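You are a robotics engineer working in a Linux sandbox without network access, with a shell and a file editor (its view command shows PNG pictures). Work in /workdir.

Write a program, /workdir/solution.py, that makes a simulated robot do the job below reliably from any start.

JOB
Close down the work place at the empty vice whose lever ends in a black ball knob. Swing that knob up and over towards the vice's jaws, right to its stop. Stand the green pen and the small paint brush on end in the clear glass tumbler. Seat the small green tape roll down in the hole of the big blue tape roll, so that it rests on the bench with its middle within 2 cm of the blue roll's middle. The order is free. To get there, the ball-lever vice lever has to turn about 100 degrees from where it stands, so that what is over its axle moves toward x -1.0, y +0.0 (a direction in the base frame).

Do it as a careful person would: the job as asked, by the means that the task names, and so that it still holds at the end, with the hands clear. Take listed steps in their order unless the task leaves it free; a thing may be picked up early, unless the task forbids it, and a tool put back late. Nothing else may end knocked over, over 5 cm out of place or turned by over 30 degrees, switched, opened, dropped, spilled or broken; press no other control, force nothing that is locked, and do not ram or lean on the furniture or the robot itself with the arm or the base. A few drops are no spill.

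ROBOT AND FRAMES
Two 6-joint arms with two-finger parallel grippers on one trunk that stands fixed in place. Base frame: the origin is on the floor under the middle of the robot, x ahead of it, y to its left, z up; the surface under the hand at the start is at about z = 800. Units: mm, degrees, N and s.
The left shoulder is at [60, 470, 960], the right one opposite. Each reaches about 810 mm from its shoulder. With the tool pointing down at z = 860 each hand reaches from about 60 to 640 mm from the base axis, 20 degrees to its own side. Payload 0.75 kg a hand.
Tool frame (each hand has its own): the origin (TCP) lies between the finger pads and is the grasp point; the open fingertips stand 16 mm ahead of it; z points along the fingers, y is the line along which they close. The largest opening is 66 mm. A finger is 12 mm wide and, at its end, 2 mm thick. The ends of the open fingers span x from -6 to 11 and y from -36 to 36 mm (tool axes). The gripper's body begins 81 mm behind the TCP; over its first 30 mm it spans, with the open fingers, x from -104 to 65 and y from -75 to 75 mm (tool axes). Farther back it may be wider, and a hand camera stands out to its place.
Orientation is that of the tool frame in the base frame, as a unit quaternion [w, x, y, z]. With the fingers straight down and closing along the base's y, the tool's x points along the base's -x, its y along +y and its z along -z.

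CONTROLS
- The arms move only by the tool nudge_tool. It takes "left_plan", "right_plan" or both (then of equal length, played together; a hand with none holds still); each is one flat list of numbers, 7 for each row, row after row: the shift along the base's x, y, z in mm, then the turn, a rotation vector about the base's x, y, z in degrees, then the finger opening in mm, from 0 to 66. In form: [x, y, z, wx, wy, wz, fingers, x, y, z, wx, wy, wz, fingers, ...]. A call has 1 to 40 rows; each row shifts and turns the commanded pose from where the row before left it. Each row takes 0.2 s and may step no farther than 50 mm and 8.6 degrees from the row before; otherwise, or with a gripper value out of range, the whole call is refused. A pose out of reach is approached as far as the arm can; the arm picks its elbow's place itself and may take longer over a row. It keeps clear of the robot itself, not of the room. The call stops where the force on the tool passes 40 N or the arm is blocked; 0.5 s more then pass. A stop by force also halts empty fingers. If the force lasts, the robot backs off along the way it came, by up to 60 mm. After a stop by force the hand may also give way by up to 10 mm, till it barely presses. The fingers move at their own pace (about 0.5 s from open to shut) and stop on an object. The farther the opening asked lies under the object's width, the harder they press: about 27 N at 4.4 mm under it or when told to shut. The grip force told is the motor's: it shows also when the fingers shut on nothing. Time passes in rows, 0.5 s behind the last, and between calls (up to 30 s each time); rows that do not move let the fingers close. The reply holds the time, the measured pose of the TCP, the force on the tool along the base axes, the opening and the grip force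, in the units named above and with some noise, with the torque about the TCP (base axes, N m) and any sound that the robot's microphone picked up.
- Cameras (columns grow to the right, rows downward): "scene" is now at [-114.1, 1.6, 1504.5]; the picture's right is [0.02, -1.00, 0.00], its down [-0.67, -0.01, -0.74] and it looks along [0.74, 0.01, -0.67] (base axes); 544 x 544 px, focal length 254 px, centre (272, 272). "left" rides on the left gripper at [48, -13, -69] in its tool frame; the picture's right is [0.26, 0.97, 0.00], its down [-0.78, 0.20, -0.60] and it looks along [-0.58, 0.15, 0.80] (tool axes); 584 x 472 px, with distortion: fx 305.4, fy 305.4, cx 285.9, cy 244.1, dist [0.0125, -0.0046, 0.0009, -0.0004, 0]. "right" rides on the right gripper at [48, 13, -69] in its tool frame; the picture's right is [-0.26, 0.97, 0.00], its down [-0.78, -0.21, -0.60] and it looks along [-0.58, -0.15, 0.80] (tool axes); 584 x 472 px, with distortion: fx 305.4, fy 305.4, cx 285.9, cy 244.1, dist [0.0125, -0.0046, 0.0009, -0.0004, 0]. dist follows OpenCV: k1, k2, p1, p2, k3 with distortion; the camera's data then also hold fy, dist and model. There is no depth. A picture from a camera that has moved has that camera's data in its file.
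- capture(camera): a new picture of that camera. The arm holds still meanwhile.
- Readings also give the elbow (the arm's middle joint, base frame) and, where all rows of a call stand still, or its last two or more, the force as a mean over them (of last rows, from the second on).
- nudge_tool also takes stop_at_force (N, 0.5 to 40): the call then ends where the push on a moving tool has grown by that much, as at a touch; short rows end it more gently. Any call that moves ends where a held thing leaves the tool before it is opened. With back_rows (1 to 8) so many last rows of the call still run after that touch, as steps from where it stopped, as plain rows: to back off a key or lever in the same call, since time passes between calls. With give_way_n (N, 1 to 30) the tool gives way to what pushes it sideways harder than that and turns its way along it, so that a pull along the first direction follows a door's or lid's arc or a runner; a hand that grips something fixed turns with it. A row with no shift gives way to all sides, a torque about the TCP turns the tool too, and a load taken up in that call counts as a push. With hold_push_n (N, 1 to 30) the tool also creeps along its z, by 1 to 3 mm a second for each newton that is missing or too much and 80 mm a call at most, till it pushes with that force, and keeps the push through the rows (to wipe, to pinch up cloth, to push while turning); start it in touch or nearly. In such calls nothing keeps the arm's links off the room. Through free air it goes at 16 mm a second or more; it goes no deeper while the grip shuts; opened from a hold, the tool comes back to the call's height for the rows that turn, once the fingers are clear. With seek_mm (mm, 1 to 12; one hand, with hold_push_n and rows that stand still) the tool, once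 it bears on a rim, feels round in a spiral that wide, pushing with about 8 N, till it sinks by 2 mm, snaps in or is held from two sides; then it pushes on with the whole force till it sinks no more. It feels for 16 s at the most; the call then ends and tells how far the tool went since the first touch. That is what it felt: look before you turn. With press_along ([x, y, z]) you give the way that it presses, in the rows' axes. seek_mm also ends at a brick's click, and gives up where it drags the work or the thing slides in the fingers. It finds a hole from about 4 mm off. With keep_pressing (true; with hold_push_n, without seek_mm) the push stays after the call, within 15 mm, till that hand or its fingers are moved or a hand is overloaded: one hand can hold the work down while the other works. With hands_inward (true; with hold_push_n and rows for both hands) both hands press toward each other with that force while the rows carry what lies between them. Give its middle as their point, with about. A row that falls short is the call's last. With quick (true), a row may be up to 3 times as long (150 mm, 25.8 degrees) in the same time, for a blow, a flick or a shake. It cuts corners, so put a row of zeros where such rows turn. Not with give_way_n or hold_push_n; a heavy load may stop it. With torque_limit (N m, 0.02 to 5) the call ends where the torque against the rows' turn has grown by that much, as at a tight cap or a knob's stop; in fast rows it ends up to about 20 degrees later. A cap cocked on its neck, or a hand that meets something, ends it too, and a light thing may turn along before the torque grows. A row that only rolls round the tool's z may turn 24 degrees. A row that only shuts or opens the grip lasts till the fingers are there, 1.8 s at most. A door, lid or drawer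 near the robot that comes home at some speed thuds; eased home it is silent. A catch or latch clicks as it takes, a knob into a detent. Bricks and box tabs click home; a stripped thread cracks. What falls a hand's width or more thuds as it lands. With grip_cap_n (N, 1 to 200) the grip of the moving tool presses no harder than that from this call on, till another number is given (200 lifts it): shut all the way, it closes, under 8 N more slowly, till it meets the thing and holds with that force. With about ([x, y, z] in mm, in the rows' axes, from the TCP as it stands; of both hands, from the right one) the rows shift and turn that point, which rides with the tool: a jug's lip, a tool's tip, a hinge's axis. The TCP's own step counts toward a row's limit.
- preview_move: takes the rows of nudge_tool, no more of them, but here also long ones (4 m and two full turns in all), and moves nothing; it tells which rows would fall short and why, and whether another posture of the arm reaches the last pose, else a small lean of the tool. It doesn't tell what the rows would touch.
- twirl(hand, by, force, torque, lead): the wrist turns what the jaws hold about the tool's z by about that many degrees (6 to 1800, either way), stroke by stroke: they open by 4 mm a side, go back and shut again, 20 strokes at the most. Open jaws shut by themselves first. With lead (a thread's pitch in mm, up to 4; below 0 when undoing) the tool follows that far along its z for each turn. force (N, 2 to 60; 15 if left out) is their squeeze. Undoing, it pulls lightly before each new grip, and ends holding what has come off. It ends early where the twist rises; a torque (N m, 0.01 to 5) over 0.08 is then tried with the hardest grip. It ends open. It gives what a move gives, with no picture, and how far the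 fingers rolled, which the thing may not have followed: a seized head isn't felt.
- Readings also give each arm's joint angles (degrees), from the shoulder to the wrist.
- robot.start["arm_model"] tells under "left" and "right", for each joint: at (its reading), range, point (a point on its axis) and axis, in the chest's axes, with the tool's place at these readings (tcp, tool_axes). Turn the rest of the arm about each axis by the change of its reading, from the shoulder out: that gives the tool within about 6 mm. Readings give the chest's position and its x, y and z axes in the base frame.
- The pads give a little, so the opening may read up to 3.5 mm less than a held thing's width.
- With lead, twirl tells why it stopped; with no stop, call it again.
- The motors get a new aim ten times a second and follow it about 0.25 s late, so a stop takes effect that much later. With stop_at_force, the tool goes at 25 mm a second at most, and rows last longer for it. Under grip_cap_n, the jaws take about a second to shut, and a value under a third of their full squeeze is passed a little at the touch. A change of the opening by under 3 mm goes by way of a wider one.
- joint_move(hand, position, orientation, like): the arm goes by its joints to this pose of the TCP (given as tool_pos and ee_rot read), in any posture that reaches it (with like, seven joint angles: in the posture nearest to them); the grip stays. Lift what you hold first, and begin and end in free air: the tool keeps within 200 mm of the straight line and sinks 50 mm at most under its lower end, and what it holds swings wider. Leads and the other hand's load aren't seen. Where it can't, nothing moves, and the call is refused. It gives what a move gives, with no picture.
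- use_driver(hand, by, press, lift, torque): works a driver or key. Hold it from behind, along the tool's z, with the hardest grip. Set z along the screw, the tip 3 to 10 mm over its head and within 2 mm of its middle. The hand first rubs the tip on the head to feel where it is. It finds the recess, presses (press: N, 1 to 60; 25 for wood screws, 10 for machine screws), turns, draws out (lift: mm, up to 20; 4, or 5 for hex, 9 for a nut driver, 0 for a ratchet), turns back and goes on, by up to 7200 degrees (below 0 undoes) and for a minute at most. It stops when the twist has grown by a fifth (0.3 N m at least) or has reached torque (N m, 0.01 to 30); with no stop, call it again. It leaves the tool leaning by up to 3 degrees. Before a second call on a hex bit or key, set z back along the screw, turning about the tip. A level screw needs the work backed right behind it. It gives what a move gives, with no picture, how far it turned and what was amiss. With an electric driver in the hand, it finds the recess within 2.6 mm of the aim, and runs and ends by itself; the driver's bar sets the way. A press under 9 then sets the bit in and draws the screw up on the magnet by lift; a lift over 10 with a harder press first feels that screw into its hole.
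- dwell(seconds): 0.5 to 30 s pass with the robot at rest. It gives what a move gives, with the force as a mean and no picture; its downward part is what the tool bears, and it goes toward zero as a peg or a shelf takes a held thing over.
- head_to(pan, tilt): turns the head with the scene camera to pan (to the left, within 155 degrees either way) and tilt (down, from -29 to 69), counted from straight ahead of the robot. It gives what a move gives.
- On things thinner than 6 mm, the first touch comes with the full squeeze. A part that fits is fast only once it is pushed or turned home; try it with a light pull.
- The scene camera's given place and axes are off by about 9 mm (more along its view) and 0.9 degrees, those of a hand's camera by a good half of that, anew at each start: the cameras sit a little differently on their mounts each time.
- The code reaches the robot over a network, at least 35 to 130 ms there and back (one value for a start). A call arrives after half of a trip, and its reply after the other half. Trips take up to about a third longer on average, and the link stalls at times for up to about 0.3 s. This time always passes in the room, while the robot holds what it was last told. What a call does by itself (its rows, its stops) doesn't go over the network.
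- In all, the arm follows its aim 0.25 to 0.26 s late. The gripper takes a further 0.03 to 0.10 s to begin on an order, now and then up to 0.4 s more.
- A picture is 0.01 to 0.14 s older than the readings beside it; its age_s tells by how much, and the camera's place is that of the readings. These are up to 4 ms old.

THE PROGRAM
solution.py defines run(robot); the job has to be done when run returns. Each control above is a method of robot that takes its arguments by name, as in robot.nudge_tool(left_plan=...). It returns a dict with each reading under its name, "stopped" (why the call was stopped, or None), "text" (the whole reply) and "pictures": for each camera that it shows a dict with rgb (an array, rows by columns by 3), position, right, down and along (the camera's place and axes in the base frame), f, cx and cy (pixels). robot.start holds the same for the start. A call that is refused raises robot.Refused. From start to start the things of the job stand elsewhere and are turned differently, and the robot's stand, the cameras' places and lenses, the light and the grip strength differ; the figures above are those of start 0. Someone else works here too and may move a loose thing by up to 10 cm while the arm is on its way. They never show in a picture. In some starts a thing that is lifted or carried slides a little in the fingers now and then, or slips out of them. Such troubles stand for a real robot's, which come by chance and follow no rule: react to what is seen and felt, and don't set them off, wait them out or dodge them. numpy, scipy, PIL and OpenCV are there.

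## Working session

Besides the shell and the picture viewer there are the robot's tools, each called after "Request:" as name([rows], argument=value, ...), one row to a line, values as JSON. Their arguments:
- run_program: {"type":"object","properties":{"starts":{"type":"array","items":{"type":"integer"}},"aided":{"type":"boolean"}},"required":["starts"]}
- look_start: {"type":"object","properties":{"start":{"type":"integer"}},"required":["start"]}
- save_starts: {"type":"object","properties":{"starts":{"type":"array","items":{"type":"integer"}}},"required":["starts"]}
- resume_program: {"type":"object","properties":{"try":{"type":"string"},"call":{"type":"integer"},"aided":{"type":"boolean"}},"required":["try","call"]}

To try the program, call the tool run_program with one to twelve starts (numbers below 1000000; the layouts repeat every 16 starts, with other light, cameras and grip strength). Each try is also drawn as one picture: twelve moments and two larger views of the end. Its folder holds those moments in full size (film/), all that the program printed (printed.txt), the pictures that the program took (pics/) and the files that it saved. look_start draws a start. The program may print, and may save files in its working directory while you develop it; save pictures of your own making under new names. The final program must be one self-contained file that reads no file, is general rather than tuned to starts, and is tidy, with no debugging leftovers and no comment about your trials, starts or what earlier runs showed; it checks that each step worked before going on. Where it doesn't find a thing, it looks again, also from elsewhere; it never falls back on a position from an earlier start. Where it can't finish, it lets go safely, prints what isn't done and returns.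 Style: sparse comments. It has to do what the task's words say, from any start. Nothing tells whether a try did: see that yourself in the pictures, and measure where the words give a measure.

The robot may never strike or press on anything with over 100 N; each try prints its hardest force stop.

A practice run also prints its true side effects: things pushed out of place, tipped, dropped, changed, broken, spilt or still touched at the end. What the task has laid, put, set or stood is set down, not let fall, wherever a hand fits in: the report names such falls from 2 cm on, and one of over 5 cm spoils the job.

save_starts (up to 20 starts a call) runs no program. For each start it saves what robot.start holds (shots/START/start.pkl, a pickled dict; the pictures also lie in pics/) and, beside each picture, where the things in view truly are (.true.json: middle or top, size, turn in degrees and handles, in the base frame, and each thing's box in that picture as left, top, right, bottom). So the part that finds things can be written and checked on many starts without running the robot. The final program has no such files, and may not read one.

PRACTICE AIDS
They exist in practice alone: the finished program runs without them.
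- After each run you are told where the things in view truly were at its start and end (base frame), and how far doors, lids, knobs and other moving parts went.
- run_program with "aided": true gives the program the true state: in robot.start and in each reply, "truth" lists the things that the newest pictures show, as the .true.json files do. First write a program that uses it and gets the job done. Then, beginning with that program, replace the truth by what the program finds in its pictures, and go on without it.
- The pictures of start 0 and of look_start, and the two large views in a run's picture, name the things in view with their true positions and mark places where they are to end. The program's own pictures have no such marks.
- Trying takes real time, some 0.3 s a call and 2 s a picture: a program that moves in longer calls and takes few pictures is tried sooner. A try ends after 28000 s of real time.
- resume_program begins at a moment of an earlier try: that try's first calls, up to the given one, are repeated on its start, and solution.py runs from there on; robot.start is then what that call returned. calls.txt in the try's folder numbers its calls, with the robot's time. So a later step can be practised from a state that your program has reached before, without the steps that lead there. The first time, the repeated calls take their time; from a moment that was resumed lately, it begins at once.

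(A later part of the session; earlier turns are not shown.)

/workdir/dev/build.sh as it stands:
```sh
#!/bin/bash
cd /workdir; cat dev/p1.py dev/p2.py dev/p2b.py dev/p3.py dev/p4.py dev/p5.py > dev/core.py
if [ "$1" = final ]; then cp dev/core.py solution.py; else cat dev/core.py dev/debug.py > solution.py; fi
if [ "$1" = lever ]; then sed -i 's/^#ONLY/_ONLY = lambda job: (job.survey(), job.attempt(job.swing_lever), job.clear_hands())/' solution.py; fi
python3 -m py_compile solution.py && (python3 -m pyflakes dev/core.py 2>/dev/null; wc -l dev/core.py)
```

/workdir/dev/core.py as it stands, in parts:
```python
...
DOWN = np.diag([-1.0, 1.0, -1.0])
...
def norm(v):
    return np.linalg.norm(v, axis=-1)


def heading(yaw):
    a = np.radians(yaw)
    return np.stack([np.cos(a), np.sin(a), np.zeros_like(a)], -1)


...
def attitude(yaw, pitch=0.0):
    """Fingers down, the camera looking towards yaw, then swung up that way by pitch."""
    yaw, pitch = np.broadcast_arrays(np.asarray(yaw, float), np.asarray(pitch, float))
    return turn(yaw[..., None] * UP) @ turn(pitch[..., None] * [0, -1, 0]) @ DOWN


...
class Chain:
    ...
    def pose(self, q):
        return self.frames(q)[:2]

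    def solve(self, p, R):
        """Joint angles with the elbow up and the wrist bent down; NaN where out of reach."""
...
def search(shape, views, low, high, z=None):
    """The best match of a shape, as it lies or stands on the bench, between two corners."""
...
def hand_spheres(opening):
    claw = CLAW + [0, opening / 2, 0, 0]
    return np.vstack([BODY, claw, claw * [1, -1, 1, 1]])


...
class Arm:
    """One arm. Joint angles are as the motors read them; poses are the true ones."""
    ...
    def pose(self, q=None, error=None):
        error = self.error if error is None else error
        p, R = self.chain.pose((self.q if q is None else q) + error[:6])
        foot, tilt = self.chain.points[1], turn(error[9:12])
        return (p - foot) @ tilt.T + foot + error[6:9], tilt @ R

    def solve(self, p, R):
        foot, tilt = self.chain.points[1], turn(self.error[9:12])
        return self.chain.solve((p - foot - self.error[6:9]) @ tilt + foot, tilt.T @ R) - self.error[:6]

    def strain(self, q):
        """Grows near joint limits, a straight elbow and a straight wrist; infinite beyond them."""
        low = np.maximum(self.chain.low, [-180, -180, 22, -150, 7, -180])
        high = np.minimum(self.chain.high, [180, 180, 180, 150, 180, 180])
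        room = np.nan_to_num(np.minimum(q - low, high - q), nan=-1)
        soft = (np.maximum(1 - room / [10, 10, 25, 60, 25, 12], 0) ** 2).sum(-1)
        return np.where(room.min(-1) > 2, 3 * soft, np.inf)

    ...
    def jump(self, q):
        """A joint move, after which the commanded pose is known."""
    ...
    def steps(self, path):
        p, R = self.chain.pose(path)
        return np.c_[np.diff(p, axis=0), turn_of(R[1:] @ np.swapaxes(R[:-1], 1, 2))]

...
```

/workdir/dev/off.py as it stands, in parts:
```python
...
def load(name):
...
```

```bash
cd /workdir; grep -v "search" runs/040_start2019/dbg.txt | cut -c1-250 | sed -n 1,60p; grep -h TEXT runs/040_*/dbg.txt | cut -c1-300
```

```text
 53 picking  -> (left [271.3 441.5 825.2] # 0.00)
 54   move r [ 266. -476. 1153.] err [-0.7  0.3  0.9] dq [-2 -3  0  3 -1 -2] F [ 2  3 -8] o 65.9 t 108.1 q [ -3 -27  99   0 109  -3] aim-q [ 1 -9 -9 -3  2  4]
 55   move l [308. 265. 922.] err [ 1.9 -0.3  1. ] dq [-2  0 -2  0 -1 -1] F [2 0 6] o 65.9 t 112.3 q [ 40  -2 119   3  59 129] aim-q [ 0 -3  2  2 -1  1]
 57   move l [256. 232. 922.] err [ 1.  -0.1 -1.4] dq [-1  4 -1  0 -1  2] F [  9 -10  -2] o 65.9 t 114.4 q [ 51  -4 121   3  60 131] aim-q [  1 -21   3   0   1  -1]
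 59   move l [273. 308. 911.] err [-1.4  0.4  0.2] dq [ 2 -1  0 -2  4  4] F [10 -8  0] o 65.9 t 117.3 q [ 32 -18 140  13  43 146] aim-q [ -5 -14   2   4  -5  -4]
 61   move l [196. 435. 914.] err [-0.1  0.5 -1.2] dq [ 1 -1  3 -2 -4  2] F [12 -6  0] o 65.9 t 120.3 q [ 14 -38 151   3  64 105] aim-q [-5 -9 -1 -1  5 -3]
 63   move l [295. 467. 915.] err [-1.4 -0.4 -0.1] dq [-1 -2  2  3  0 -1] F [-12  -3  -1] o 65.9 t 122.7 q [  0 -16 136   3  57  90] aim-q [-4  2 -7  0 -4 -2]
 65   move l [238. 492. 917.] err [-0.8  0.1  1.1] dq [ 0 -5  1 -2  2  3] F [13  4 -2] o 65.9 t 124.8 q [-24 -27 146  19  63  69] aim-q [-4 -7  0  4  2 -5]
 66 picking  -> (left [270.1 443.9 825.5] # 0.00)
 67   move l [269. 444. 865.] err [-1.5 -0.  -0.9] dq [ -3  -2   4   4  -3 -10] F [-6  2  4] o 29.1 t 127.1 q [  7 -14 146   3  45  96] aim-q [ 3  3 -6 -6  0  7]
 68 confirm  -> <green roll [246.6 444.3 819. ] ax[100   0   0] s0.90>
 69   move l [270. 444. 832.] err [-0.9 -0.5 -0.7] dq [ 5  1  1 -5  0  6] F [-6  0  2] o 29.1 t 129.1 q [  7  -7 148   2  36  97] aim-q [-2  1 -1  1 -1 -3]
 70   move l [270. 444. 833.] err [-0.4 -0.4  0.8] dq [ 2 -2  0 -1  3  5] F [ 5 -3 -8] o 29.1 t 130.5 q [  7  -8 148   3  37  97] aim-q [-6 -9 -6  4 -2 -9]
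 71   move l [271. 445. 826.] err [0.7 0.3 0.3] dq [-1  1 -2  0  2 -2] F [ 1 -2  8] o 29.1 t 131.9 q [  7  -6 148   3  35  96] aim-q [-4  0  2  3 -4 -6]
 72   squeeze (0,) o 12.5 gf 33.2 shift [-0.1  0.2 -0.2]
 73   move l [270. 446. 864.] err [-0.6  0.7 -1.7] dq [-1  5 -1  0  1  0] F [  1   0 -12] o 12.2 t 135.5 q [  7 -13 145   3  46  96] aim-q [ -2 -15  -5   1   2  -3]
 74 check_load  -> <green roll [ 0.9 23.4 10.2] ax[   0 -100    0] s0.78>
 74 pick (green roll) -> left
 75   move l [275. 244. 871.] err [-1.   1.3 -1.4] dq [ 0  0  3  0 -2  2] F [-8 10 -1] o 12.2 t 138.5 q [ 46   3 125   3  50 136] aim-q [-1 -1 -9  2  4 -3]
 76 check_load  -> <green roll [ 1.  23.4 10.2] ax[   0 -100    0] s0.80>
 77   move l [276. 243. 874.] err [-0.1 -0.3  0.7] dq [ 0  0 -2  1  3 -3] F [-2  0 -9] o 12.2 t 140.0 q [ 46   3 125   3  50 136] aim-q [ -2 -18  -6   0   0  -5]
 78 confirm  -> <blue roll [256.4 242.6 823.8] ax[100   0   0] s0.79>
 79   move l [278. 244. 849.] err [1.5 0.8 0.9] dq [-3 -1 -1  0  2 -3] F [ 0 -2  7] o 12.2 t 141.8 q [ 46   6 126   3  45 136] aim-q [-2  0  1 -1 -3  1]
 80   move l [277. 244. 848.] err [1.  0.6 0.5] dq [-2  0 -1  0  2  1] F [ 2 -1  6] o 12.2 t 143.2 q [ 46   6 126   3  45 136] aim-q [ 2  0  2 -1 -4 -1]
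 81   move l [276. 243. 848.] err [ 0.1 -0.2 -0.4] dq [ 0  0  1  1 -3 -6] F [ 7 -6  0] o 12.2 t 144.6 q [ 46   6 127   3  44 135] aim-q [  1 -10   0  -1  -1   0]
 82   move l [276. 243. 830.] err [-0.  -0.4  2. ] dq [ 0 -3  0  0  2 -3] F [ 1 -1  9] o 12.2 t 146.4 q [ 46   8 128   3  41 136] aim-q [-1  3  1  1 -4  2]
 82 carried  -> <green roll [252.9 242.2 819.8] ax[100  -1   0] s1.00>
 83   squeeze (17.2,) o 17.3 gf 0.1 shift [ 0.   0.3 -0.2]
 84   move l [277. 245. 874.] err [ 0.5  1.4 -0.4] dq [-2  0  1 -2  0  4] F [  1   1 -11] o 17.3 t 150.2 q [ 46   2 125   3  50 136] aim-q [ -1 -18  -7   2   1  -5]
 84 let_go (left 5 (45 0)) -> None
 84 place (left) -> None
 85   move l [305. 270. 920.] err [ 0.4  1.8 -0.3] dq [-2 -2  3 -1 -2  3] F [ -1  -1 -10] o 65.9 t 152.1 q [ 39  -2 120   3  59 130] aim-q [ -3 -16 -10   1   3  -4]
 87   move l [252. 235. 923.] err [-1.8  0.5 -0.3] dq [ 1 -1  1  2  2  1] F [ 10 -10  -1] o 65.9 t 154.4 q [ 51  -5 122   3  60 131] aim-q [  0 -15  -1   1   1  -1]
 89   move l [274. 310. 909.] err [ 0.6  0.  -0.9] dq [ 1  3 -1 -3  0 -2] F [11 -8  0] o 65.9 t 157.4 q [ 32 -18 140  13  42 145] aim-q [ -4 -15   1   5  -2   1]
 90 is_put (green roll) -> .
 90 picking  -> (right [ 265.2 -294.9  816.7] # 102.00)
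 91   move l [ 253.  487. 1151.] err [-0.9  0.4  0.7] dq [-1 -3  1  0 -1 -3] F [ 2 -2 -8] o 65.9 t 163.1 q [ -3 -28  99   0 108  -3] aim-q [ -3  -9 -10  -1   2  -1]
 92   move r [ 280.  -87. 1004.] err [ 0.2  1.5 -0. ] dq [ 0 -1  1  1 -6  2] F [-3 -8  0] o 65.9 t 167.5 q [ 66  15  83 -16  83  84] aim-q [  2  -2 -10  -5   2   1]
 94   move r [316. -47. 996.] err [-1.8  0.8  0.8] dq [ 3 -2  2 -1 -1  2] F [ -6 -10  -3] o 65.9 t 169.6 q [ 64  30  60 -16  95  99] aim-q [ -3  -1 -12   1   3  -1]
 96   move r [ 347. -100.  995.] err [-0.1 -0.2 -0.1] dq [ 0  2 -3  0  5 -5] F [12 18  4] o 65.9 t 172.5 q [ 52  22  72  -1  88 127] aim-q [ -2 -26   4   1  -4   5]
 98   move r [ 279. -234.  959.] err [-1.1 -0.6 -0.5] dq [ 1 -2  4  0 -2  3] F [ 9 10  2] o 65.9 t 175.7 q [ 47  -4 114  -1  70 142] aim-q [ -3 -16  -1  -1   0   0]
100   move r [ 317. -290.  904.] err [ 0.6 -0.1 -1.4] dq [ 0  2  0 -1 -3  2] F [11  7 -2] o 65.9 t 177.9 q [ 28  -6 131  13  47 120] aim-q [ -2 -17   0   3   2  -3]
102   move r [ 254. -298.  908.] err [-1.3  0.8  0.2] dq [ 3 -1  0  0  1  3] F [11  5 -1] o 65.9 t 180.0 q [ 30 -25 152  28  32 123] aim-q [ -1 -10   0   3   0  -2]
103 picking  -> (right [ 263.1 -297.   816.7] # 102.00)
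104   move r [ 265. -297.  857.] err [ 1.8  0.  -0.2] dq [-1  3 -3 -1  0 -4] F [-8 -6  0] o 44.2 t 182.7 q [ 33  -8 144  16  35 120] aim-q [ 1  0 -8 -1  3  2]
105 confirm  -> <brush [ 264.3 -293.5  807.7] ax[28 96  0] s0.86>
106   move r [ 263. -298.  825.] err [ 0.5 -0.1  0.8] dq [-1 -2  0  0  0  4] F [2 0 7] o 44.2 t 184.7 q [ 33  -2 147  22  26 114] aim-q [-2  3 -1  2  1 -3]
107   move r [ 263. -297.  818.] err [0.4 0.6 1.1] dq [ 1 -2  0 -1  0 -1] F [ 2 -2 16] o 44.2 t 186.1 q [ 33   0 147  24  25 112] aim-q [ 0  4  0  3  1 -1]
108   squeeze (0,) o 15.7 gf 33.2 shift [-0.2 -0.1 -0. ]
109   move r [ 264. -297.  858.] err [0.6 1.  0.4] dq [ 1  0 -1  2 -1 -5] F [ -1   0 -12] o 15.7 t 189.7 q [ 33  -8 144  17  35 119] aim-q [ -1 -14  -8  -4   4   4]
110 check_load  -> <brush [ 2.  -0.4  9.2] ax[97  0 26] s0.80>
110 pick (brush) -> right
111   move r [365. -40. 977.] err [-0.  -1.8 -1.4] dq [ 0 -1  5 -3 -1  3] F [-11 -16  -4] o 15.7 t 194.0 q [54 37 51 -1 94 90] aim-q [ 0 -2 -9  2  3 -3]
112 confirm  -> <tumbler [296.5 -95.1 894.4] ax[100   0   0] s0.88>
113   move r [ 310. -103. 1033.] err [-0.6  1.1  0.1] dq [ 1  2 -3  0  2  3] F [-1 -1  3] o 15.7 t 197.8 q [ 77  24  82 -59  99 108] aim-q [-2 -3 -1 -4  0 -3]
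114 check_load  -> <brush [ 1.3 -0.   9.8] ax[97  0 26] s0.64>
115   move r [ 309. -103.  986.] err [-0.   1.   0.1] dq [ 0  3 -6  3  3 -1] F [0 2 5] o 15.7 t 200.0 q [ 77  27  86 -58  95 114] aim-q [ 0 -5  5 -4 -2  4]
116   move r [ 311. -105.  976.] err [-0.5  0.2  0.4] dq [ 1 -1  0  1 -1  0] F [0 3 6] o 15.7 t 201.6 q [ 77  27  88 -58  93 116] aim-q [-2 -3  3 -7 -1  3]
117   move r [ 312. -105.  943.] err [ 0.5 -0.4  0.8] dq [-1 -2  2  0 -2  0] F [-1  4  5] o 15.7 t 203.4 q [ 77  30  90 -58  91 120] aim-q [-1 -1  2 -7  1  4]
118   move r [ 313. -104.  943.] err [1.  1.  0.4] dq [-1  1 -3 -2  0  3] F [ -3 -16   1] o 15.7 t 204.8 q [ 77  31  90 -58  91 120] aim-q [ 2 -3 -5 -2  4  0]
176 TEXT nudge_tool ['stops so far: 1, the hardest at 40 N', 'stopped in row 17 (right hand): the force on the tool passed its limit at 40 N (the readings are from after the stop); the commanded pose is now the measured one']
177 TEXT joint_move ['stops so far: 1, the hardest at 40 N']
178 TEXT nudge_tool ['stops so far: 1, the hardest at 40 N']
179 TEXT nudge_tool ['stops so far: 1, the hardest at 40 N']
180 TEXT nudge_tool ['stops so far: 1, the hardest at 40 N']
182 TEXT nudge_tool ['stops so far: 1, the hardest at 40 N']
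184 TEXT nudge_tool ['stops so far: 1, the hardest at 40 N']
186 TEXT nudge_tool ['stops so far: 1, the hardest at 40 N']
188 TEXT nudge_tool ['stops so far: 1, the hardest at 40 N']
189 TEXT nudge_tool ['stops so far: 1, the hardest at 40 N']
190 TEXT nudge_tool ['stops so far: 1, the hardest at 40 N']
191 TEXT nudge_tool ['stops so far: 1, the hardest at 40 N']
192 TEXT nudge_tool ['stops so far: 1, the hardest at 40 N']
193 TEXT nudge_tool ['stops so far: 1, the hardest at 40 N']
194 TEXT nudge_tool ['stops so far: 1, the hardest at 40 N']
195 TEXT nudge_tool ['stops so far: 1, the hardest at 40 N']
196 TEXT nudge_tool ['stops so far: 1, the hardest at 40 N']
197 TEXT nudge_tool ['stops so far: 1, the hardest at 40 N']
198 TEXT nudge_tool ['stops so far: 1, the hardest at 40 N']
200 TEXT nudge_tool ['stops so far: 1, the hardest at 40 N']
202 TEXT nudge_tool ['stops so far: 1, the hardest at 40 N']
204 TEXT nudge_tool ['stops so far: 1, the hardest at 40 N']
205 TEXT nudge_tool ['stops so far: 1, the hardest at 40 N']
207 TEXT nudge_tool ['stops so far: 1, the hardest at 40 N']
209 TEXT nudge_tool ['stops so far: 1, the hardest at 40 N']
211 TEXT nudge_tool ['stops so far: 1, the hardest at 40 N']
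212 TEXT nudge_tool ['stops so far: 1, the hardest at 40 N']
214 TEXT nudge_tool ['stops so far: 1, the hardest at 40 N']
216 TEXT nudge_tool ['stops so far: 1, the hardest at 40 N']
218 TEXT nudge_tool ['stops so far: 1, the hardest at 40 N']
220 TEXT nudge_tool ['stops so far: 1, the hardest at 40 N']
222 TEXT nudge_tool ['stops so far: 1, the hardest at 40 N']
224 TEXT nudge_tool ['stops so far: 1, the hardest at 40 N']
225 TEXT nudge_tool ['stops so far: 1, the hardest at 40 N']
226 TEXT nudge_tool ['stops so far: 1, the hardest at 40 N']
```

```bash
cd /workdir; export OMP_NUM_THREADS=1; dev/build.sh >/dev/null; cat > dev/t2019b.py <<'E'
from off import *
job, view, files = load('036_start2019'); arm = job.arms[0]
print(arm.chain.low, arm.chain.high)
for n in sorted(files):
    if 55 < n < 115:
        v = view(n); print(n, files[n][-12:], v.q, v.arm.pose(v.q)[0])
E
cd dev; python3 t2019b.py; sed -n 50,60p ../runs/036_start2019/calls.txt
```

```text
[-175. -104.    2. -175. -105. -175.] [175.  70. 178. 175. 126. 175.]
58 58_right.png [13.5  3.5 84.1  2.  97.1 23.4] [ 414.9 -372.4 1070.8]
60 60_right.png [ -5.1  -3.5  92.   -0.1  91.6 -15.2] [ 406.9 -496.4 1073.7]
62 62_right.png [  1.5 -27.  116.   19.1  74.9 -50.8] [ 336.7 -395.8 1085. ]
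66 066_left.png [ 39.6  -1.6 119.2   2.9  59.3 129.3] [307.7 264.9 921.4]
69 069_left.png [ 50.6  -3.7 121.5   2.8  59.5 130.8] [256.1 231.7 922.1]
71 071_left.png [ 31.7 -17.8 139.9  13.   42.2 144.9] [274.8 308.  911.1]
73 073_left.png [ 14.3 -37.3 151.3   2.5  63.4 103.6] [197.3 435.  913.8]
76 076_left.png [  0.8 -15.9 136.2   2.5  57.1  90.4] [296.6 466.9 913.7]
78 078_left.png [-23.9 -26.1 145.6  18.6  62.4  68.2] [238.7 493.7 915.7]
81 081_left.png [  6.8 -13.6 145.8   2.9  45.   96.2] [270.5 443.8 864.1]
85 085_left.png [ -0.2 -16.4 136.6   2.4  56.9  89.5] [295.3 471.3 913.7]
87 087_left.png [ 13.3 -37.9 151.2   2.7  64.3 102.7] [196.1 437.2 915.8]
89 089_left.png [-23.7 -26.  145.1  18.2  62.8  68.9] [239.7 494.5 917.3]
92 092_left.png [ -9.9 -34.9 129.4  17.   83.4  88.8] [ 244.1  451.2 1023.6]
94 094_left.png [-18.8 -66.2 144.9  17.5 100.8  84.2] [ 112.3  433.6 1003.6]
96 096_left.png [-49.5 -19.3 124.5  25.   91.5  48.5] [ 240.   562.6 1010.4]
99 099_left.png [  1.7 -24.5 138.6  19.5  60.8  94.3] [276.7 411.4 942.9]
101 101_left.png [ 17.4  -9.1 123.1   2.8  64.3 107.3] [332.1 384.2 943.4]
103 103_left.png [ 34.8 -25.  137.5   2.7  64.2 124.6] [231.6 350.4 942.2]
110 110_left.png [ 30.7 -11.2 141.3   2.7  46.2 140.6] [262.4 349.7 872.5]
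50 72.1 s nudge_tool
51 72.2 s capture
52 74.8 s nudge_tool
53 74.9 s capture
54 106.2 s nudge_tool
55 110.3 s nudge_tool
56 110.4 s capture
57 112.4 s nudge_tool
58 112.5 s capture
59 115.3 s nudge_tool
60 115.4 s capture
```

```bash
cd /workdir; cat > solution.py <<'E'
import numpy as np
from scipy.spatial.transform import Rotation
def run(robot):
    print(robot.start['text'])
    print(sorted(robot.start))
    r = robot.nudge_tool(left_plan=[0,0,0,0,0,0,66]*3)
    print(r['text'])
E
```

```text
(no output)
```

Request:
resume_program(try="036_start2019", call=79)

```text
start 2019: the program ran to its end; ended at 141 s after 1 calls; force stops 0; side effects: none; picture: runs/041_start2019/film.png
truly, at the start (base frame, mm): ball-lever vice lever middle [620.0, 113.0, 924.0], turned to 100.0 degrees (shut 0.0, open 100.0); green pen middle [419.0, -120.0, 804.0], turned 29.0 degrees; tumbler middle [294.0, -99.0, 846.0], turned 12.0 degrees; paint brush middle [271.0, -269.0, 806.0], turned 73.0 degrees; insulating tape middle [254.0, 438.0, 809.0], turned -168.0 degrees; slotted stator middle [391.0, -610.0, 908.0], turned -117.0 degrees; ball-lever vice jaw middle [433.0, 113.0, 879.0], slid to -12.0 (shut -14.0, open 2.0); masking tape middle [261.0, 236.0, 812.0], turned 180.0 degrees; slotted stator middle [395.0, -610.0, 836.0], turned -170.0 degrees; insulation slip middle [394.0, 165.0, 800.0], turned 170.0 degrees; wound stator middle [478.0, 408.0, 898.0], turned -179.0 degrees; wound stator middle [434.0, 409.0, 861.0], turned 179.0 degrees; wound stator middle [522.0, 409.0, 935.0], turned 91.0 degrees; wound stator middle [390.0, 408.0, 824.0], turned -89.0 degrees; wound stator middle [566.0, 408.0, 972.0], turned -90.0 degrees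; copper coil hank middle [585.0, -380.0, 833.0], turned 175.0 degrees
truly, at the end (base frame, mm): ball-lever vice lever middle [620.0, 113.0, 924.0], turned to 100.0 degrees (shut 0.0, open 100.0); green pen middle [419.0, -120.0, 804.0], turned 29.0 degrees; tumbler middle [294.0, -99.0, 846.0], turned 12.0 degrees; paint brush middle [271.0, -269.0, 806.0], turned 73.0 degrees; insulating tape middle [280.0, 348.0, 809.0], turned -163.0 degrees; masking tape middle [261.0, 236.0, 812.0], turned 180.0 degrees; slotted stator middle [391.0, -610.0, 908.0], turned -117.0 degrees; wound stator middle [390.0, 408.0, 824.0], turned -89.0 degrees; wound stator middle [383.0, 500.0, 824.0], turned -90.0 degrees; wound stator middle [427.0, 499.0, 861.0], turned -91.0 degrees; wound stator middle [434.0, 409.0, 861.0], turned 179.0 degrees; slotted stator middle [395.0, -610.0, 836.0], turned -170.0 degrees; wound stator middle [471.0, 500.0, 898.0], turned -88.0 degrees; wound stator middle [478.0, 408.0, 898.0], turned -179.0 degrees; insulation slip middle [411.0, 587.0, 800.0], turned -155.0 degrees; wound stator middle [471.0, 500.0, 824.0], turned 178.0 degrees
truly, parts that move: ball-lever vice lever turns from 0 (shut) to 100 (open) degrees: 100 at the start, 100 to 100 on the way, 100 at the end; ball-lever vice jaw slides from -14 (shut) to 2 (open) mm: -12 at the start, -12 to -12 on the way, -12 at the end
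clock: 139.9
left_tool_pos: [120.5, 427.8, 1004.1]
left_ee_rot: [0.076, 0.756, -0.637, 0.128]
left_ft_force: [6.1, 4.6, 6.1]
left_wrist_torque: [0.21, -0.35, 0.11]
left_opening: 65.9
left_gripper_force: 0.0
left_joint angles: [-18.4, -66.3, 0.0, 144.8, 17.5, 100.8, 84.7]
left_elbow: [-178.1, 391.2, 1135.1]
left hand out of reach, approached as far as the arm can: row 6 (row 6: the arm would meet the robot's body; short by 11.0 mm and 0.0 degrees)
right_tool_pos: [259.1, -481.0, 1154.0]
right_ee_rot: [0.007, -0.001, 1.0, -0.003]
right_ft_force: [0.3, 0.3, -0.3]
right_wrist_torque: [0.02, -0.03, 0.03]
right_opening: 65.9
right_gripper_force: 0.1
right_joint angles: [-2.9, -27.6, 0.0, 98.1, -0.2, 108.8, -3.2]
right_elbow: [-26.1, -466.1, 1253.0]
left joints allow a turn about the tool's z of: [170.0, -90.0]
chest position: [-0.0, -0.1, 960.2]
chest axes: [[1.0, 0.0, 0.0], [0.0, 1.0, 0.0], [0.0, 0.0, 1.0]]
head pan, tilt: [0.0, 45.0]
['arm_model', 'chest axes', 'chest position', 'clock', 'head pan, tilt', 'left hand out of reach, approached as far as the arm can', "left joints allow a turn about the tool's z of", 'left_ee_rot', 'left_elbow', 'left_ft_force', 'left_gripper_force', 'left_joint angles', 'left_opening', 'left_tool_pos', 'left_wrist_torque', 'pictures', 'right_ee_rot', 'right_elbow', 'right_ft_force', 'right_gripper_force', 'right_joint angles', 'right_opening', 'right_tool_pos', 'right_wrist_torque', 'stopped', 'text']
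clock: 141.1
left_tool_pos: [120.3, 427.6, 1003.8]
left_ee_rot: [0.076, 0.756, -0.637, 0.128]
left_ft_force: [6.1, 4.7, 5.9]
left_mean force: [6.53, 4.39, 5.62]
left_wrist_torque: [0.21, -0.33, 0.13]
left_opening: 65.9
left_gripper_force: 0.1
left_joint angles: [-18.4, -66.4, 0.0, 144.9, 17.5, 100.8, 84.7]
left_elbow: [-178.1, 391.2, 1135.1]
right_tool_pos: [259.1, -481.0, 1154.0]
right_ee_rot: [0.007, -0.001, 1.0, -0.003]
right_ft_force: [-0.3, 0.4, 0.7]
right_mean force: [-0.04, 0.2, -0.13]
right_wrist_torque: [0.03, -0.03, 0.02]
right_opening: 65.9
right_gripper_force: 0.1
right_joint angles: [-2.9, -27.6, 0.0, 98.1, -0.2, 108.8, -3.2]
right_elbow: [-26.1, -466.1, 1253.0]
left joints allow a turn about the tool's z of: [170.0, -90.0]
chest position: [-0.0, -0.1, 960.2]
chest axes: [[1.0, 0.0, 0.0], [0.0, 1.0, 0.0], [0.0, 0.0, 1.0]]
head pan, tilt: [0.0, 45.0]
```

```bash
cd /workdir; cat dev/core.py > solution.py; cat >> solution.py <<'E'


def run(robot):
    import re, pickle
    arm = Arm(robot, 'left')
    arm.jump(arm.chain.solve(np.array([260.0, 480, 1100]), DOWN))
    out = []
    for yaw, pitch in ((0, 0), (90, 0), (-90, 0), (0, 30), (-70, 20), (70, 20)):
        for z in (860, 950, 1020):
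            for way in (-60, -30, 0, 40):
                R = attitude(yaw, pitch)
                ps = np.array([60, 470, z]) + np.arange(260, 60, -8)[:, None] * heading(way)
                qs = arm.chain.solve(ps, np.tile(R, (len(ps), 1, 1)))
                ok = np.isfinite(arm.strain(qs)).cumprod() > 0
                if ok.sum() < 2: continue
                qs = qs[ok]
                path = np.vstack([np.linspace(arm.aim, qs[0], 8)[:-1], qs])
                rows = np.c_[arm.steps(path), np.full(len(path) - 1, 66)]
                r = robot.preview_move(left_plan=rows.ravel().tolist())
                t = r['text']
                m = re.search(r'row (\d+)', t)
                k = int(m.group(1)) if m else None
                q = path[k] if k else path[-1]
                out.append((yaw, pitch, z, way, k, q, t))
                print(yaw, pitch, z, way, k, arm.chain.pose(q)[0].round(), q.round(), t[-110:].replace('\n', ' | ') if k else '')
    pickle.dump(out, open('keep.pkl', 'wb'))
E
```

```text
(no output)
```

Request:
resume_program(try="036_start2019", call=77)

```text
start 2019: the program crashed; ended at 138 s after 0 calls; force stops 0; side effects: none; picture: runs/042_start2019/film.png
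truly, at the start (base frame, mm): ball-lever vice lever middle [620.0, 113.0, 924.0], turned to 100.0 degrees (shut 0.0, open 100.0); green pen middle [419.0, -120.0, 804.0], turned 29.0 degrees; tumbler middle [294.0, -99.0, 846.0], turned 12.0 degrees; paint brush middle [271.0, -269.0, 806.0], turned 73.0 degrees; insulating tape middle [254.0, 438.0, 809.0], turned -168.0 degrees; slotted stator middle [391.0, -610.0, 908.0], turned -117.0 degrees; ball-lever vice jaw middle [433.0, 113.0, 879.0], slid to -12.0 (shut -14.0, open 2.0); masking tape middle [261.0, 236.0, 812.0], turned 180.0 degrees; slotted stator middle [395.0, -610.0, 836.0], turned -170.0 degrees; insulation slip middle [394.0, 165.0, 800.0], turned 170.0 degrees; wound stator middle [478.0, 408.0, 898.0], turned -179.0 degrees; wound stator middle [434.0, 409.0, 861.0], turned 179.0 degrees; wound stator middle [522.0, 409.0, 935.0], turned 91.0 degrees; wound stator middle [390.0, 408.0, 824.0], turned -89.0 degrees; wound stator middle [566.0, 408.0, 972.0], turned -90.0 degrees; copper coil hank middle [585.0, -380.0, 833.0], turned 175.0 degrees
truly, at the end (base frame, mm): ball-lever vice lever middle [620.0, 113.0, 924.0], turned to 100.0 degrees (shut 0.0, open 100.0); green pen middle [419.0, -120.0, 804.0], turned 29.0 degrees; tumbler middle [294.0, -99.0, 846.0], turned 12.0 degrees; paint brush middle [271.0, -269.0, 806.0], turned 73.0 degrees; insulating tape middle [280.0, 348.0, 809.0], turned -163.0 degrees; wound stator middle [383.0, 500.0, 824.0], turned -90.0 degrees; wound stator middle [427.0, 499.0, 861.0], turned -91.0 degrees; wound stator middle [390.0, 408.0, 824.0], turned -89.0 degrees; wound stator middle [434.0, 409.0, 861.0], turned 179.0 degrees; wound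 stator middle [471.0, 500.0, 898.0], turned -88.0 degrees; wound stator middle [478.0, 408.0, 898.0], turned -179.0 degrees; wound stator middle [514.0, 500.0, 935.0], turned 179.0 degrees; wound stator middle [522.0, 409.0, 935.0], turned 91.0 degrees; masking tape middle [261.0, 236.0, 812.0], turned 180.0 degrees; wound stator middle [471.0, 500.0, 824.0], turned 178.0 degrees; wound stator middle [478.0, 407.0, 824.0], turned 179.0 degrees
truly, parts that move: ball-lever vice lever turns from 0 (shut) to 100 (open) degrees: 100 at the start, 100 to 100 on the way, 100 at the end; ball-lever vice jaw slides from -14 (shut) to 2 (open) mm: -12 at the start, -12 to -12 on the way, -12 at the end
Traceback (most recent call last):
  File "solution.py", line 1480, in run
    arm = Arm(robot, 'left')
  File "solution.py", line 667, in __init__
    self.eye = View(robot.start['pictures'][side])
                    ~~~~~~~~~~~~~~~~~~~~~~~^^^^^^
KeyError: 'left'
```

```bash
cd /workdir; sed -i "s/^    arm = Arm(robot, 'left')$/    robot.start['pictures'] = robot.capture(camera='left')['pictures']; arm = Arm(robot, 'left')/" solution.py; tail -26 solution.py | head -5
```

```text
def run(robot):
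    import re, pickle
    robot.start['pictures'] = robot.capture(camera='left')['pictures']; arm = Arm(robot, 'left')
```

Request:
resume_program(try="036_start2019", call=77)

```text
start 2019: the program ran to its end; ended at 147 s after 74 calls; force stops 0; side effects: none; picture: runs/043_start2019/film.png
truly, at the start (base frame, mm): ball-lever vice lever middle [620.0, 113.0, 924.0], turned to 100.0 degrees (shut 0.0, open 100.0); green pen middle [419.0, -120.0, 804.0], turned 29.0 degrees; tumbler middle [294.0, -99.0, 846.0], turned 12.0 degrees; paint brush middle [271.0, -269.0, 806.0], turned 73.0 degrees; insulating tape middle [254.0, 438.0, 809.0], turned -168.0 degrees; slotted stator middle [391.0, -610.0, 908.0], turned -117.0 degrees; ball-lever vice jaw middle [433.0, 113.0, 879.0], slid to -12.0 (shut -14.0, open 2.0); masking tape middle [261.0, 236.0, 812.0], turned 180.0 degrees; slotted stator middle [395.0, -610.0, 836.0], turned -170.0 degrees; insulation slip middle [394.0, 165.0, 800.0], turned 170.0 degrees; wound stator middle [478.0, 408.0, 898.0], turned -179.0 degrees; wound stator middle [434.0, 409.0, 861.0], turned 179.0 degrees; wound stator middle [522.0, 409.0, 935.0], turned 91.0 degrees; wound stator middle [390.0, 408.0, 824.0], turned -89.0 degrees; wound stator middle [566.0, 408.0, 972.0], turned -90.0 degrees; copper coil hank middle [585.0, -380.0, 833.0], turned 175.0 degrees
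truly, at the end (base frame, mm): ball-lever vice lever middle [620.0, 113.0, 924.0], turned to 100.0 degrees (shut 0.0, open 100.0); green pen middle [419.0, -120.0, 804.0], turned 29.0 degrees; tumbler middle [294.0, -99.0, 846.0], turned 12.0 degrees; paint brush middle [271.0, -269.0, 806.0], turned 73.0 degrees; insulating tape middle [280.0, 348.0, 809.0], turned -163.0 degrees; wound stator middle [427.0, 499.0, 861.0], turned -91.0 degrees; wound stator middle [471.0, 500.0, 898.0], turned -88.0 degrees; wound stator middle [383.0, 500.0, 824.0], turned -90.0 degrees; wound stator middle [514.0, 500.0, 935.0], turned 179.0 degrees; wound stator middle [434.0, 409.0, 861.0], turned 179.0 degrees; wound stator middle [478.0, 408.0, 898.0], turned -179.0 degrees; slotted stator middle [391.0, -610.0, 908.0], turned -117.0 degrees; wound stator middle [390.0, 408.0, 824.0], turned -89.0 degrees; wound stator middle [522.0, 409.0, 935.0], turned 91.0 degrees; wound stator middle [558.0, 500.0, 972.0], turned -92.0 degrees; wound stator middle [566.0, 408.0, 972.0], turned -90.0 degrees
truly, parts that move: ball-lever vice lever turns from 0 (shut) to 100 (open) degrees: 100 at the start, 100 to 100 on the way, 100 at the end; ball-lever vice jaw slides from -14 (shut) to 2 (open) mm: -12 at the start, -12 to -12 on the way, -12 at the end
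[137. 534. 950.] [ -67.  -40.  148.   13.   87. -140.] ould meet the robot's body; short by 4.0 mm and 0.0 degrees; no clear posture reaches the last pose from here)
-70 20 1020 -60 31 [  94.  411. 1020.] [-26. -73. 143.  21. 111. -89.] eaches the last pose from here; it does with the tool turned by [7.0, 13.0, -4.0] degrees about the base axes)
-70 20 1020 -30 31 [ 119.  436. 1020.] [ -40.  -65.  142.   20.  109. -105.] ould meet the robot's body; short by 4.0 mm and 0.0 degrees; another posture of the arm reaches the last pose)
-70 20 1020 0 None [ 128.  470. 1020.] [ -55.  -57.  140.   17.  108. -122.] 
-70 20 1020 40 None [ 112.  514. 1020.] [ -75.  -49.  138.   12.  107. -143.] 
70 20 860 -60 23 [126. 356. 860.] [ 77. -16. 152. -12.  61. 154.] uld meet the robot's body; short by 11.0 mm and 0.0 degrees; no clear posture reaches the last pose from here)
70 20 860 -30 20 [195. 392. 860.] [ 52. -16. 153. -20.  56. 135.] ould meet the robot's body; short by 6.0 mm and 0.0 degrees; no clear posture reaches the last pose from here)
70 20 860 0 20 [216. 470. 860.] [ 26. -24. 158. -26.  50. 113.] uld meet the robot's body; short by 11.0 mm and 0.0 degrees; no clear posture reaches the last pose from here)
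70 20 860 40 20 [179. 570. 860.] [-21. -36. 165. -24.  40.  66.] ould meet the robot's body; short by 5.0 mm and 0.0 degrees; no clear posture reaches the last pose from here)
70 20 950 -60 29 [102. 397. 950.] [ 82. -40. 148.  -9.  90. 154.] ould meet the robot's body; short by 9.0 mm and 0.0 degrees; no clear posture reaches the last pose from here)
70 20 950 -30 28 [140. 424. 950.] [ 63. -44. 149. -14.  89. 135.] uld meet the robot's body; short by 11.0 mm and 0.0 degrees; no clear posture reaches the last pose from here)
70 20 950 0 27 [160. 470. 950.] [ 40. -51. 152. -19.  86. 112.] ould meet the robot's body; short by 8.0 mm and 0.0 degrees; no clear posture reaches the last pose from here)
70 20 950 40 27 [137. 534. 950.] [ -0. -65. 156. -19.  83.  71.] ould meet the robot's body; short by 6.0 mm and 0.0 degrees; no clear posture reaches the last pose from here)
70 20 1020 -60 None [  94.  411. 1020.] [ 85. -47. 137.  -9. 108. 154.] 
70 20 1020 -30 None [ 119.  436. 1020.] [ 70. -51. 139. -13. 107. 138.] 
70 20 1020 0 None [ 128.  470. 1020.] [ 55. -57. 140. -17. 108. 121.] 
70 20 1020 40 31 [ 112.  514. 1020.] [ 35. -68. 142. -20. 109.  99.] ould meet the robot's body; short by 4.0 mm and 0.0 degrees; another posture of the arm reaches the last pose)
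```

```bash
cd /workdir; export OMP_NUM_THREADS=1; cat > dev/t50.py <<'E'
import sys, pickle, re, numpy as np
sys.path.insert(0, '/workdir/dev'); import core as S
np.set_printoptions(precision=0, suppress=True, linewidth=200)
st = pickle.load(open('/workdir/shots/2019/start.pkl', 'rb'))
class Rb: start = st
arm = S.Arm(Rb, 'left'); foot = arm.chain.points[1]; print(arm.chain.points)
sp = S.hand_spheres(66)
for yaw, pitch, z, way, k, q, t in pickle.load(open('/workdir/runs/043_start2019/keep.pkl', 'rb')):
    p, R = arm.chain.pose(q); pts = p + sp[:, :3] @ R.T
    d = np.hypot(S.norm(pts[:, :2] - foot[:2]), np.maximum(pts[:, 2] - foot[2], 0)) - sp[:, 3]
    m = re.search(r'short by ([\d.]+)', t)
    print(yaw, pitch, z, way, k, p, 'q3 %.0f' % q[2], 'dist %.0f' % d.min(), 'at', d.argmin(), pts[d.argmin()], m and m.group(1))
E
python3 dev/t50.py
```

```text
[[  60.  470.  912.]
 [  60.  470.  960.]
 [ 120.  470. 1260.]
 [ 120.  470. 1460.]
 [ 120.  470. 1560.]
 [ 120.  470. 1665.]]
0 0 860 -60 20 [138. 335. 860.] q3 156 dist 85 at 13 [126. 397. 954.] 4.0
0 0 860 -30 23 [174. 404. 860.] q3 160 dist 66 at 18 [127. 417. 948.] 8.0
0 0 860 0 25 [176. 470. 860.] q3 162 dist 50 at 17 [129. 457. 948.] 8.0
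0 0 860 40 21 [173. 565. 860.] q3 157 dist 86 at 17 [126. 552. 948.] 8.0
0 0 950 -60 28 [106. 390. 950.] q3 151 dist 43 at 47 [ 86. 445. 984.] 5.0
0 0 950 -30 30 [126. 432. 950.] q3 152 dist 51 at 39 [110. 465. 970.] 9.0
0 0 950 0 None [128. 470. 950.] q3 152 dist 62 at 17 [  81.  457. 1038.] None
0 0 950 40 29 [124. 524. 950.] q3 151 dist 49 at 77 [108. 475. 970.] 8.0
0 0 1020 -60 None [  94.  411. 1020.] q3 139 dist 58 at 27 [  89.  446. 1004.] None
0 0 1020 -30 None [ 119.  436. 1020.] q3 139 dist 69 at 24 [ 114.  469. 1004.] None
0 0 1020 0 None [ 128.  470. 1020.] q3 139 dist 83 at 59 [ 123.  437. 1004.] None
0 0 1020 40 None [ 112.  514. 1020.] q3 139 dist 65 at 62 [ 107.  479. 1004.] None
90 0 860 -60 23 [126. 356. 860.] q3 160 dist 49 at 14 [126. 438. 964.] 12.0
90 0 860 -30 20 [195. 392. 860.] q3 156 dist 85 at 6 [133. 404. 954.] 9.0
90 0 860 0 20 [216. 470. 860.] q3 156 dist 82 at 13 [154. 458. 954.] 3.0
90 0 860 40 21 [173. 565. 860.] q3 157 dist 85 at 13 [111. 553. 954.] 10.0
90 0 950 -60 30 [ 98. 404. 950.] q3 152 dist 51 at 38 [ 65. 420. 970.] 7.0
90 0 950 -30 28 [140. 424. 950.] q3 151 dist 43 at 45 [ 85. 445. 984.] 5.0
90 0 950 0 28 [152. 470. 950.] q3 151 dist 44 at 41 [103. 470. 970.] 8.0
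90 0 950 40 29 [124. 524. 950.] q3 151 dist 42 at 42 [ 75. 508. 970.] 10.0
90 0 1020 -60 None [  94.  411. 1020.] q3 139 dist 69 at 25 [  59.  416. 1004.] None
90 0 1020 -30 None [ 119.  436. 1020.] q3 139 dist 58 at 25 [  84.  441. 1004.] None
90 0 1020 0 None [ 128.  470. 1020.] q3 139 dist 55 at 26 [  93.  470. 1004.] None
90 0 1020 40 None [ 112.  514. 1020.] q3 139 dist 61 at 27 [  77.  509. 1004.] None
-90 0 860 -60 23 [126. 356. 860.] q3 160 dist 66 at 17 [113. 403. 948.] 3.0
-90 0 860 -30 20 [195. 392. 860.] q3 156 dist 85 at 7 [133. 404. 954.] 9.0
-90 0 860 0 20 [216. 470. 860.] q3 156 dist 82 at 0 [154. 458. 954.] 3.0
-90 0 860 40 21 [173. 565. 860.] q3 157 dist 85 at 0 [111. 553. 954.] 10.0
-90 0 950 -60 29 [102. 397. 950.] q3 151 dist 58 at 77 [ 53. 413. 970.] 6.0
-90 0 950 -30 28 [140. 424. 950.] q3 151 dist 43 at 82 [ 85. 445. 984.] 8.0
-90 0 950 0 28 [152. 470. 950.] q3 151 dist 44 at 76 [103. 470. 970.] 7.0
-90 0 950 40 29 [124. 524. 950.] q3 151 dist 42 at 75 [ 75. 508. 970.] 5.0
-90 0 1020 -60 None [  94.  411. 1020.] q3 139 dist 69 at 62 [  59.  416. 1004.] None
-90 0 1020 -30 None [ 119.  436. 1020.] q3 139 dist 58 at 62 [  84.  441. 1004.] None
-90 0 1020 0 None [ 128.  470. 1020.] q3 139 dist 55 at 61 [  93.  470. 1004.] None
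-90 0 1020 40 None [ 112.  514. 1020.] q3 139 dist 61 at 60 [  77.  509. 1004.] None
0 30 860 -60 19 [142. 328. 860.] q3 160 dist 71 at 13 [ 85. 390. 935.] 10.0
0 30 860 -30 19 [202. 388. 860.] q3 169 dist 70 at 18 [117. 401. 913.] 9.0
0 30 860 0 16 [248. 470. 860.] q3 169 dist 72 at 22 [ 148.  470. 1033.] 3.0
0 30 860 40 17 [198. 586. 860.] q3 164 dist 84 at 7 [141. 524. 935.] 6.0
0 30 950 -60 25 [118. 370. 950.] q3 154 dist 47 at 52 [ 74. 429. 978.] 7.0
0 30 950 -30 25 [161. 412. 950.] q3 158 dist 44 at 18 [  76.  425. 1003.] 7.0
0 30 950 0 None [160. 470. 950.] q3 160 dist 27 at 17 [  75.  457. 1003.] None
0 30 950 40 25 [149. 545. 950.] q3 157 dist 51 at 87 [105. 486. 978.] 8.0
0 30 1020 -60 30 [  98.  404. 1020.] q3 143 dist 67 at 32 [  94.  443. 1011.] 9.0
0 30 1020 -30 29 [ 133.  428. 1020.] q3 145 dist 84 at 37 [ 120.  472. 1019.] 7.0
0 30 1020 0 None [ 160.  470. 1020.] q3 146 dist 94 at 17 [  75.  457. 1073.] None
0 30 1020 40 29 [ 124.  524. 1020.] q3 144 dist 79 at 72 [ 111.  480. 1019.] 3.0
-70 20 860 -60 19 [142. 328. 860.] q3 166 dist 69 at 17 [104. 393. 927.] 4.0
-70 20 860 -30 19 [202. 388. 860.] q3 163 dist 80 at 7 [129. 408. 944.] 9.0
-70 20 860 0 19 [224. 470. 860.] q3 157 dist 80 at 7 [151. 490. 944.] 7.0
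-70 20 860 40 20 [179. 570. 860.] q3 151 dist 99 at 85 [126. 544. 911.] 4.0
-70 20 950 -60 30 [ 98. 404. 950.] q3 157 dist 36 at 17 [  60.  469. 1017.] 8.0
-70 20 950 -30 28 [140. 424. 950.] q3 155 dist 41 at 87 [ 71. 440. 985.] 9.0
-70 20 950 0 28 [152. 470. 950.] q3 152 dist 35 at 82 [ 90. 480. 975.] 7.0
-70 20 950 40 27 [137. 534. 950.] q3 148 dist 54 at 75 [ 93. 510. 974.] 4.0
-70 20 1020 -60 31 [  94.  411. 1020.] q3 143 dist 83 at 64 [  61.  405. 1012.] 3.0
-70 20 1020 -30 31 [ 119.  436. 1020.] q3 142 dist 69 at 62 [  86.  423. 1003.] 4.0
-70 20 1020 0 None [ 128.  470. 1020.] q3 140 dist 57 at 62 [  95.  457. 1003.] None
-70 20 1020 40 None [ 112.  514. 1020.] q3 138 dist 56 at 61 [  81.  497. 1005.] None
70 20 860 -60 23 [126. 356. 860.] q3 152 dist 88 at 14 [140. 395. 986.] 11.0
70 20 860 -30 20 [195. 392. 860.] q3 153 dist 90 at 6 [130. 394. 952.] 6.0
70 20 860 0 20 [216. 470. 860.] q3 158 dist 72 at 13 [143. 450. 944.] 11.0
70 20 860 40 20 [179. 570. 860.] q3 165 dist 69 at 18 [142. 505. 927.] 5.0
70 20 950 -60 29 [102. 397. 950.] q3 148 dist 49 at 35 [ 64. 421. 960.] 9.0
70 20 950 -30 28 [140. 424. 950.] q3 149 dist 45 at 40 [ 96. 449. 974.] 11.0
70 20 950 0 27 [160. 470. 950.] q3 152 dist 42 at 47 [ 98. 460. 975.] 8.0
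70 20 950 40 27 [137. 534. 950.] q3 156 dist 49 at 18 [  99.  469. 1017.] 6.0
70 20 1020 -60 None [  94.  411. 1020.] q3 137 dist 60 at 25 [  65.  433. 1007.] None
70 20 1020 -30 None [ 119.  436. 1020.] q3 139 dist 55 at 27 [  86.  449. 1003.] None
70 20 1020 0 None [ 128.  470. 1020.] q3 140 dist 57 at 27 [  95.  483. 1003.] None
70 20 1020 40 31 [ 112.  514. 1020.] q3 142 dist 74 at 24 [  81.  526. 1003.] 4.0
```

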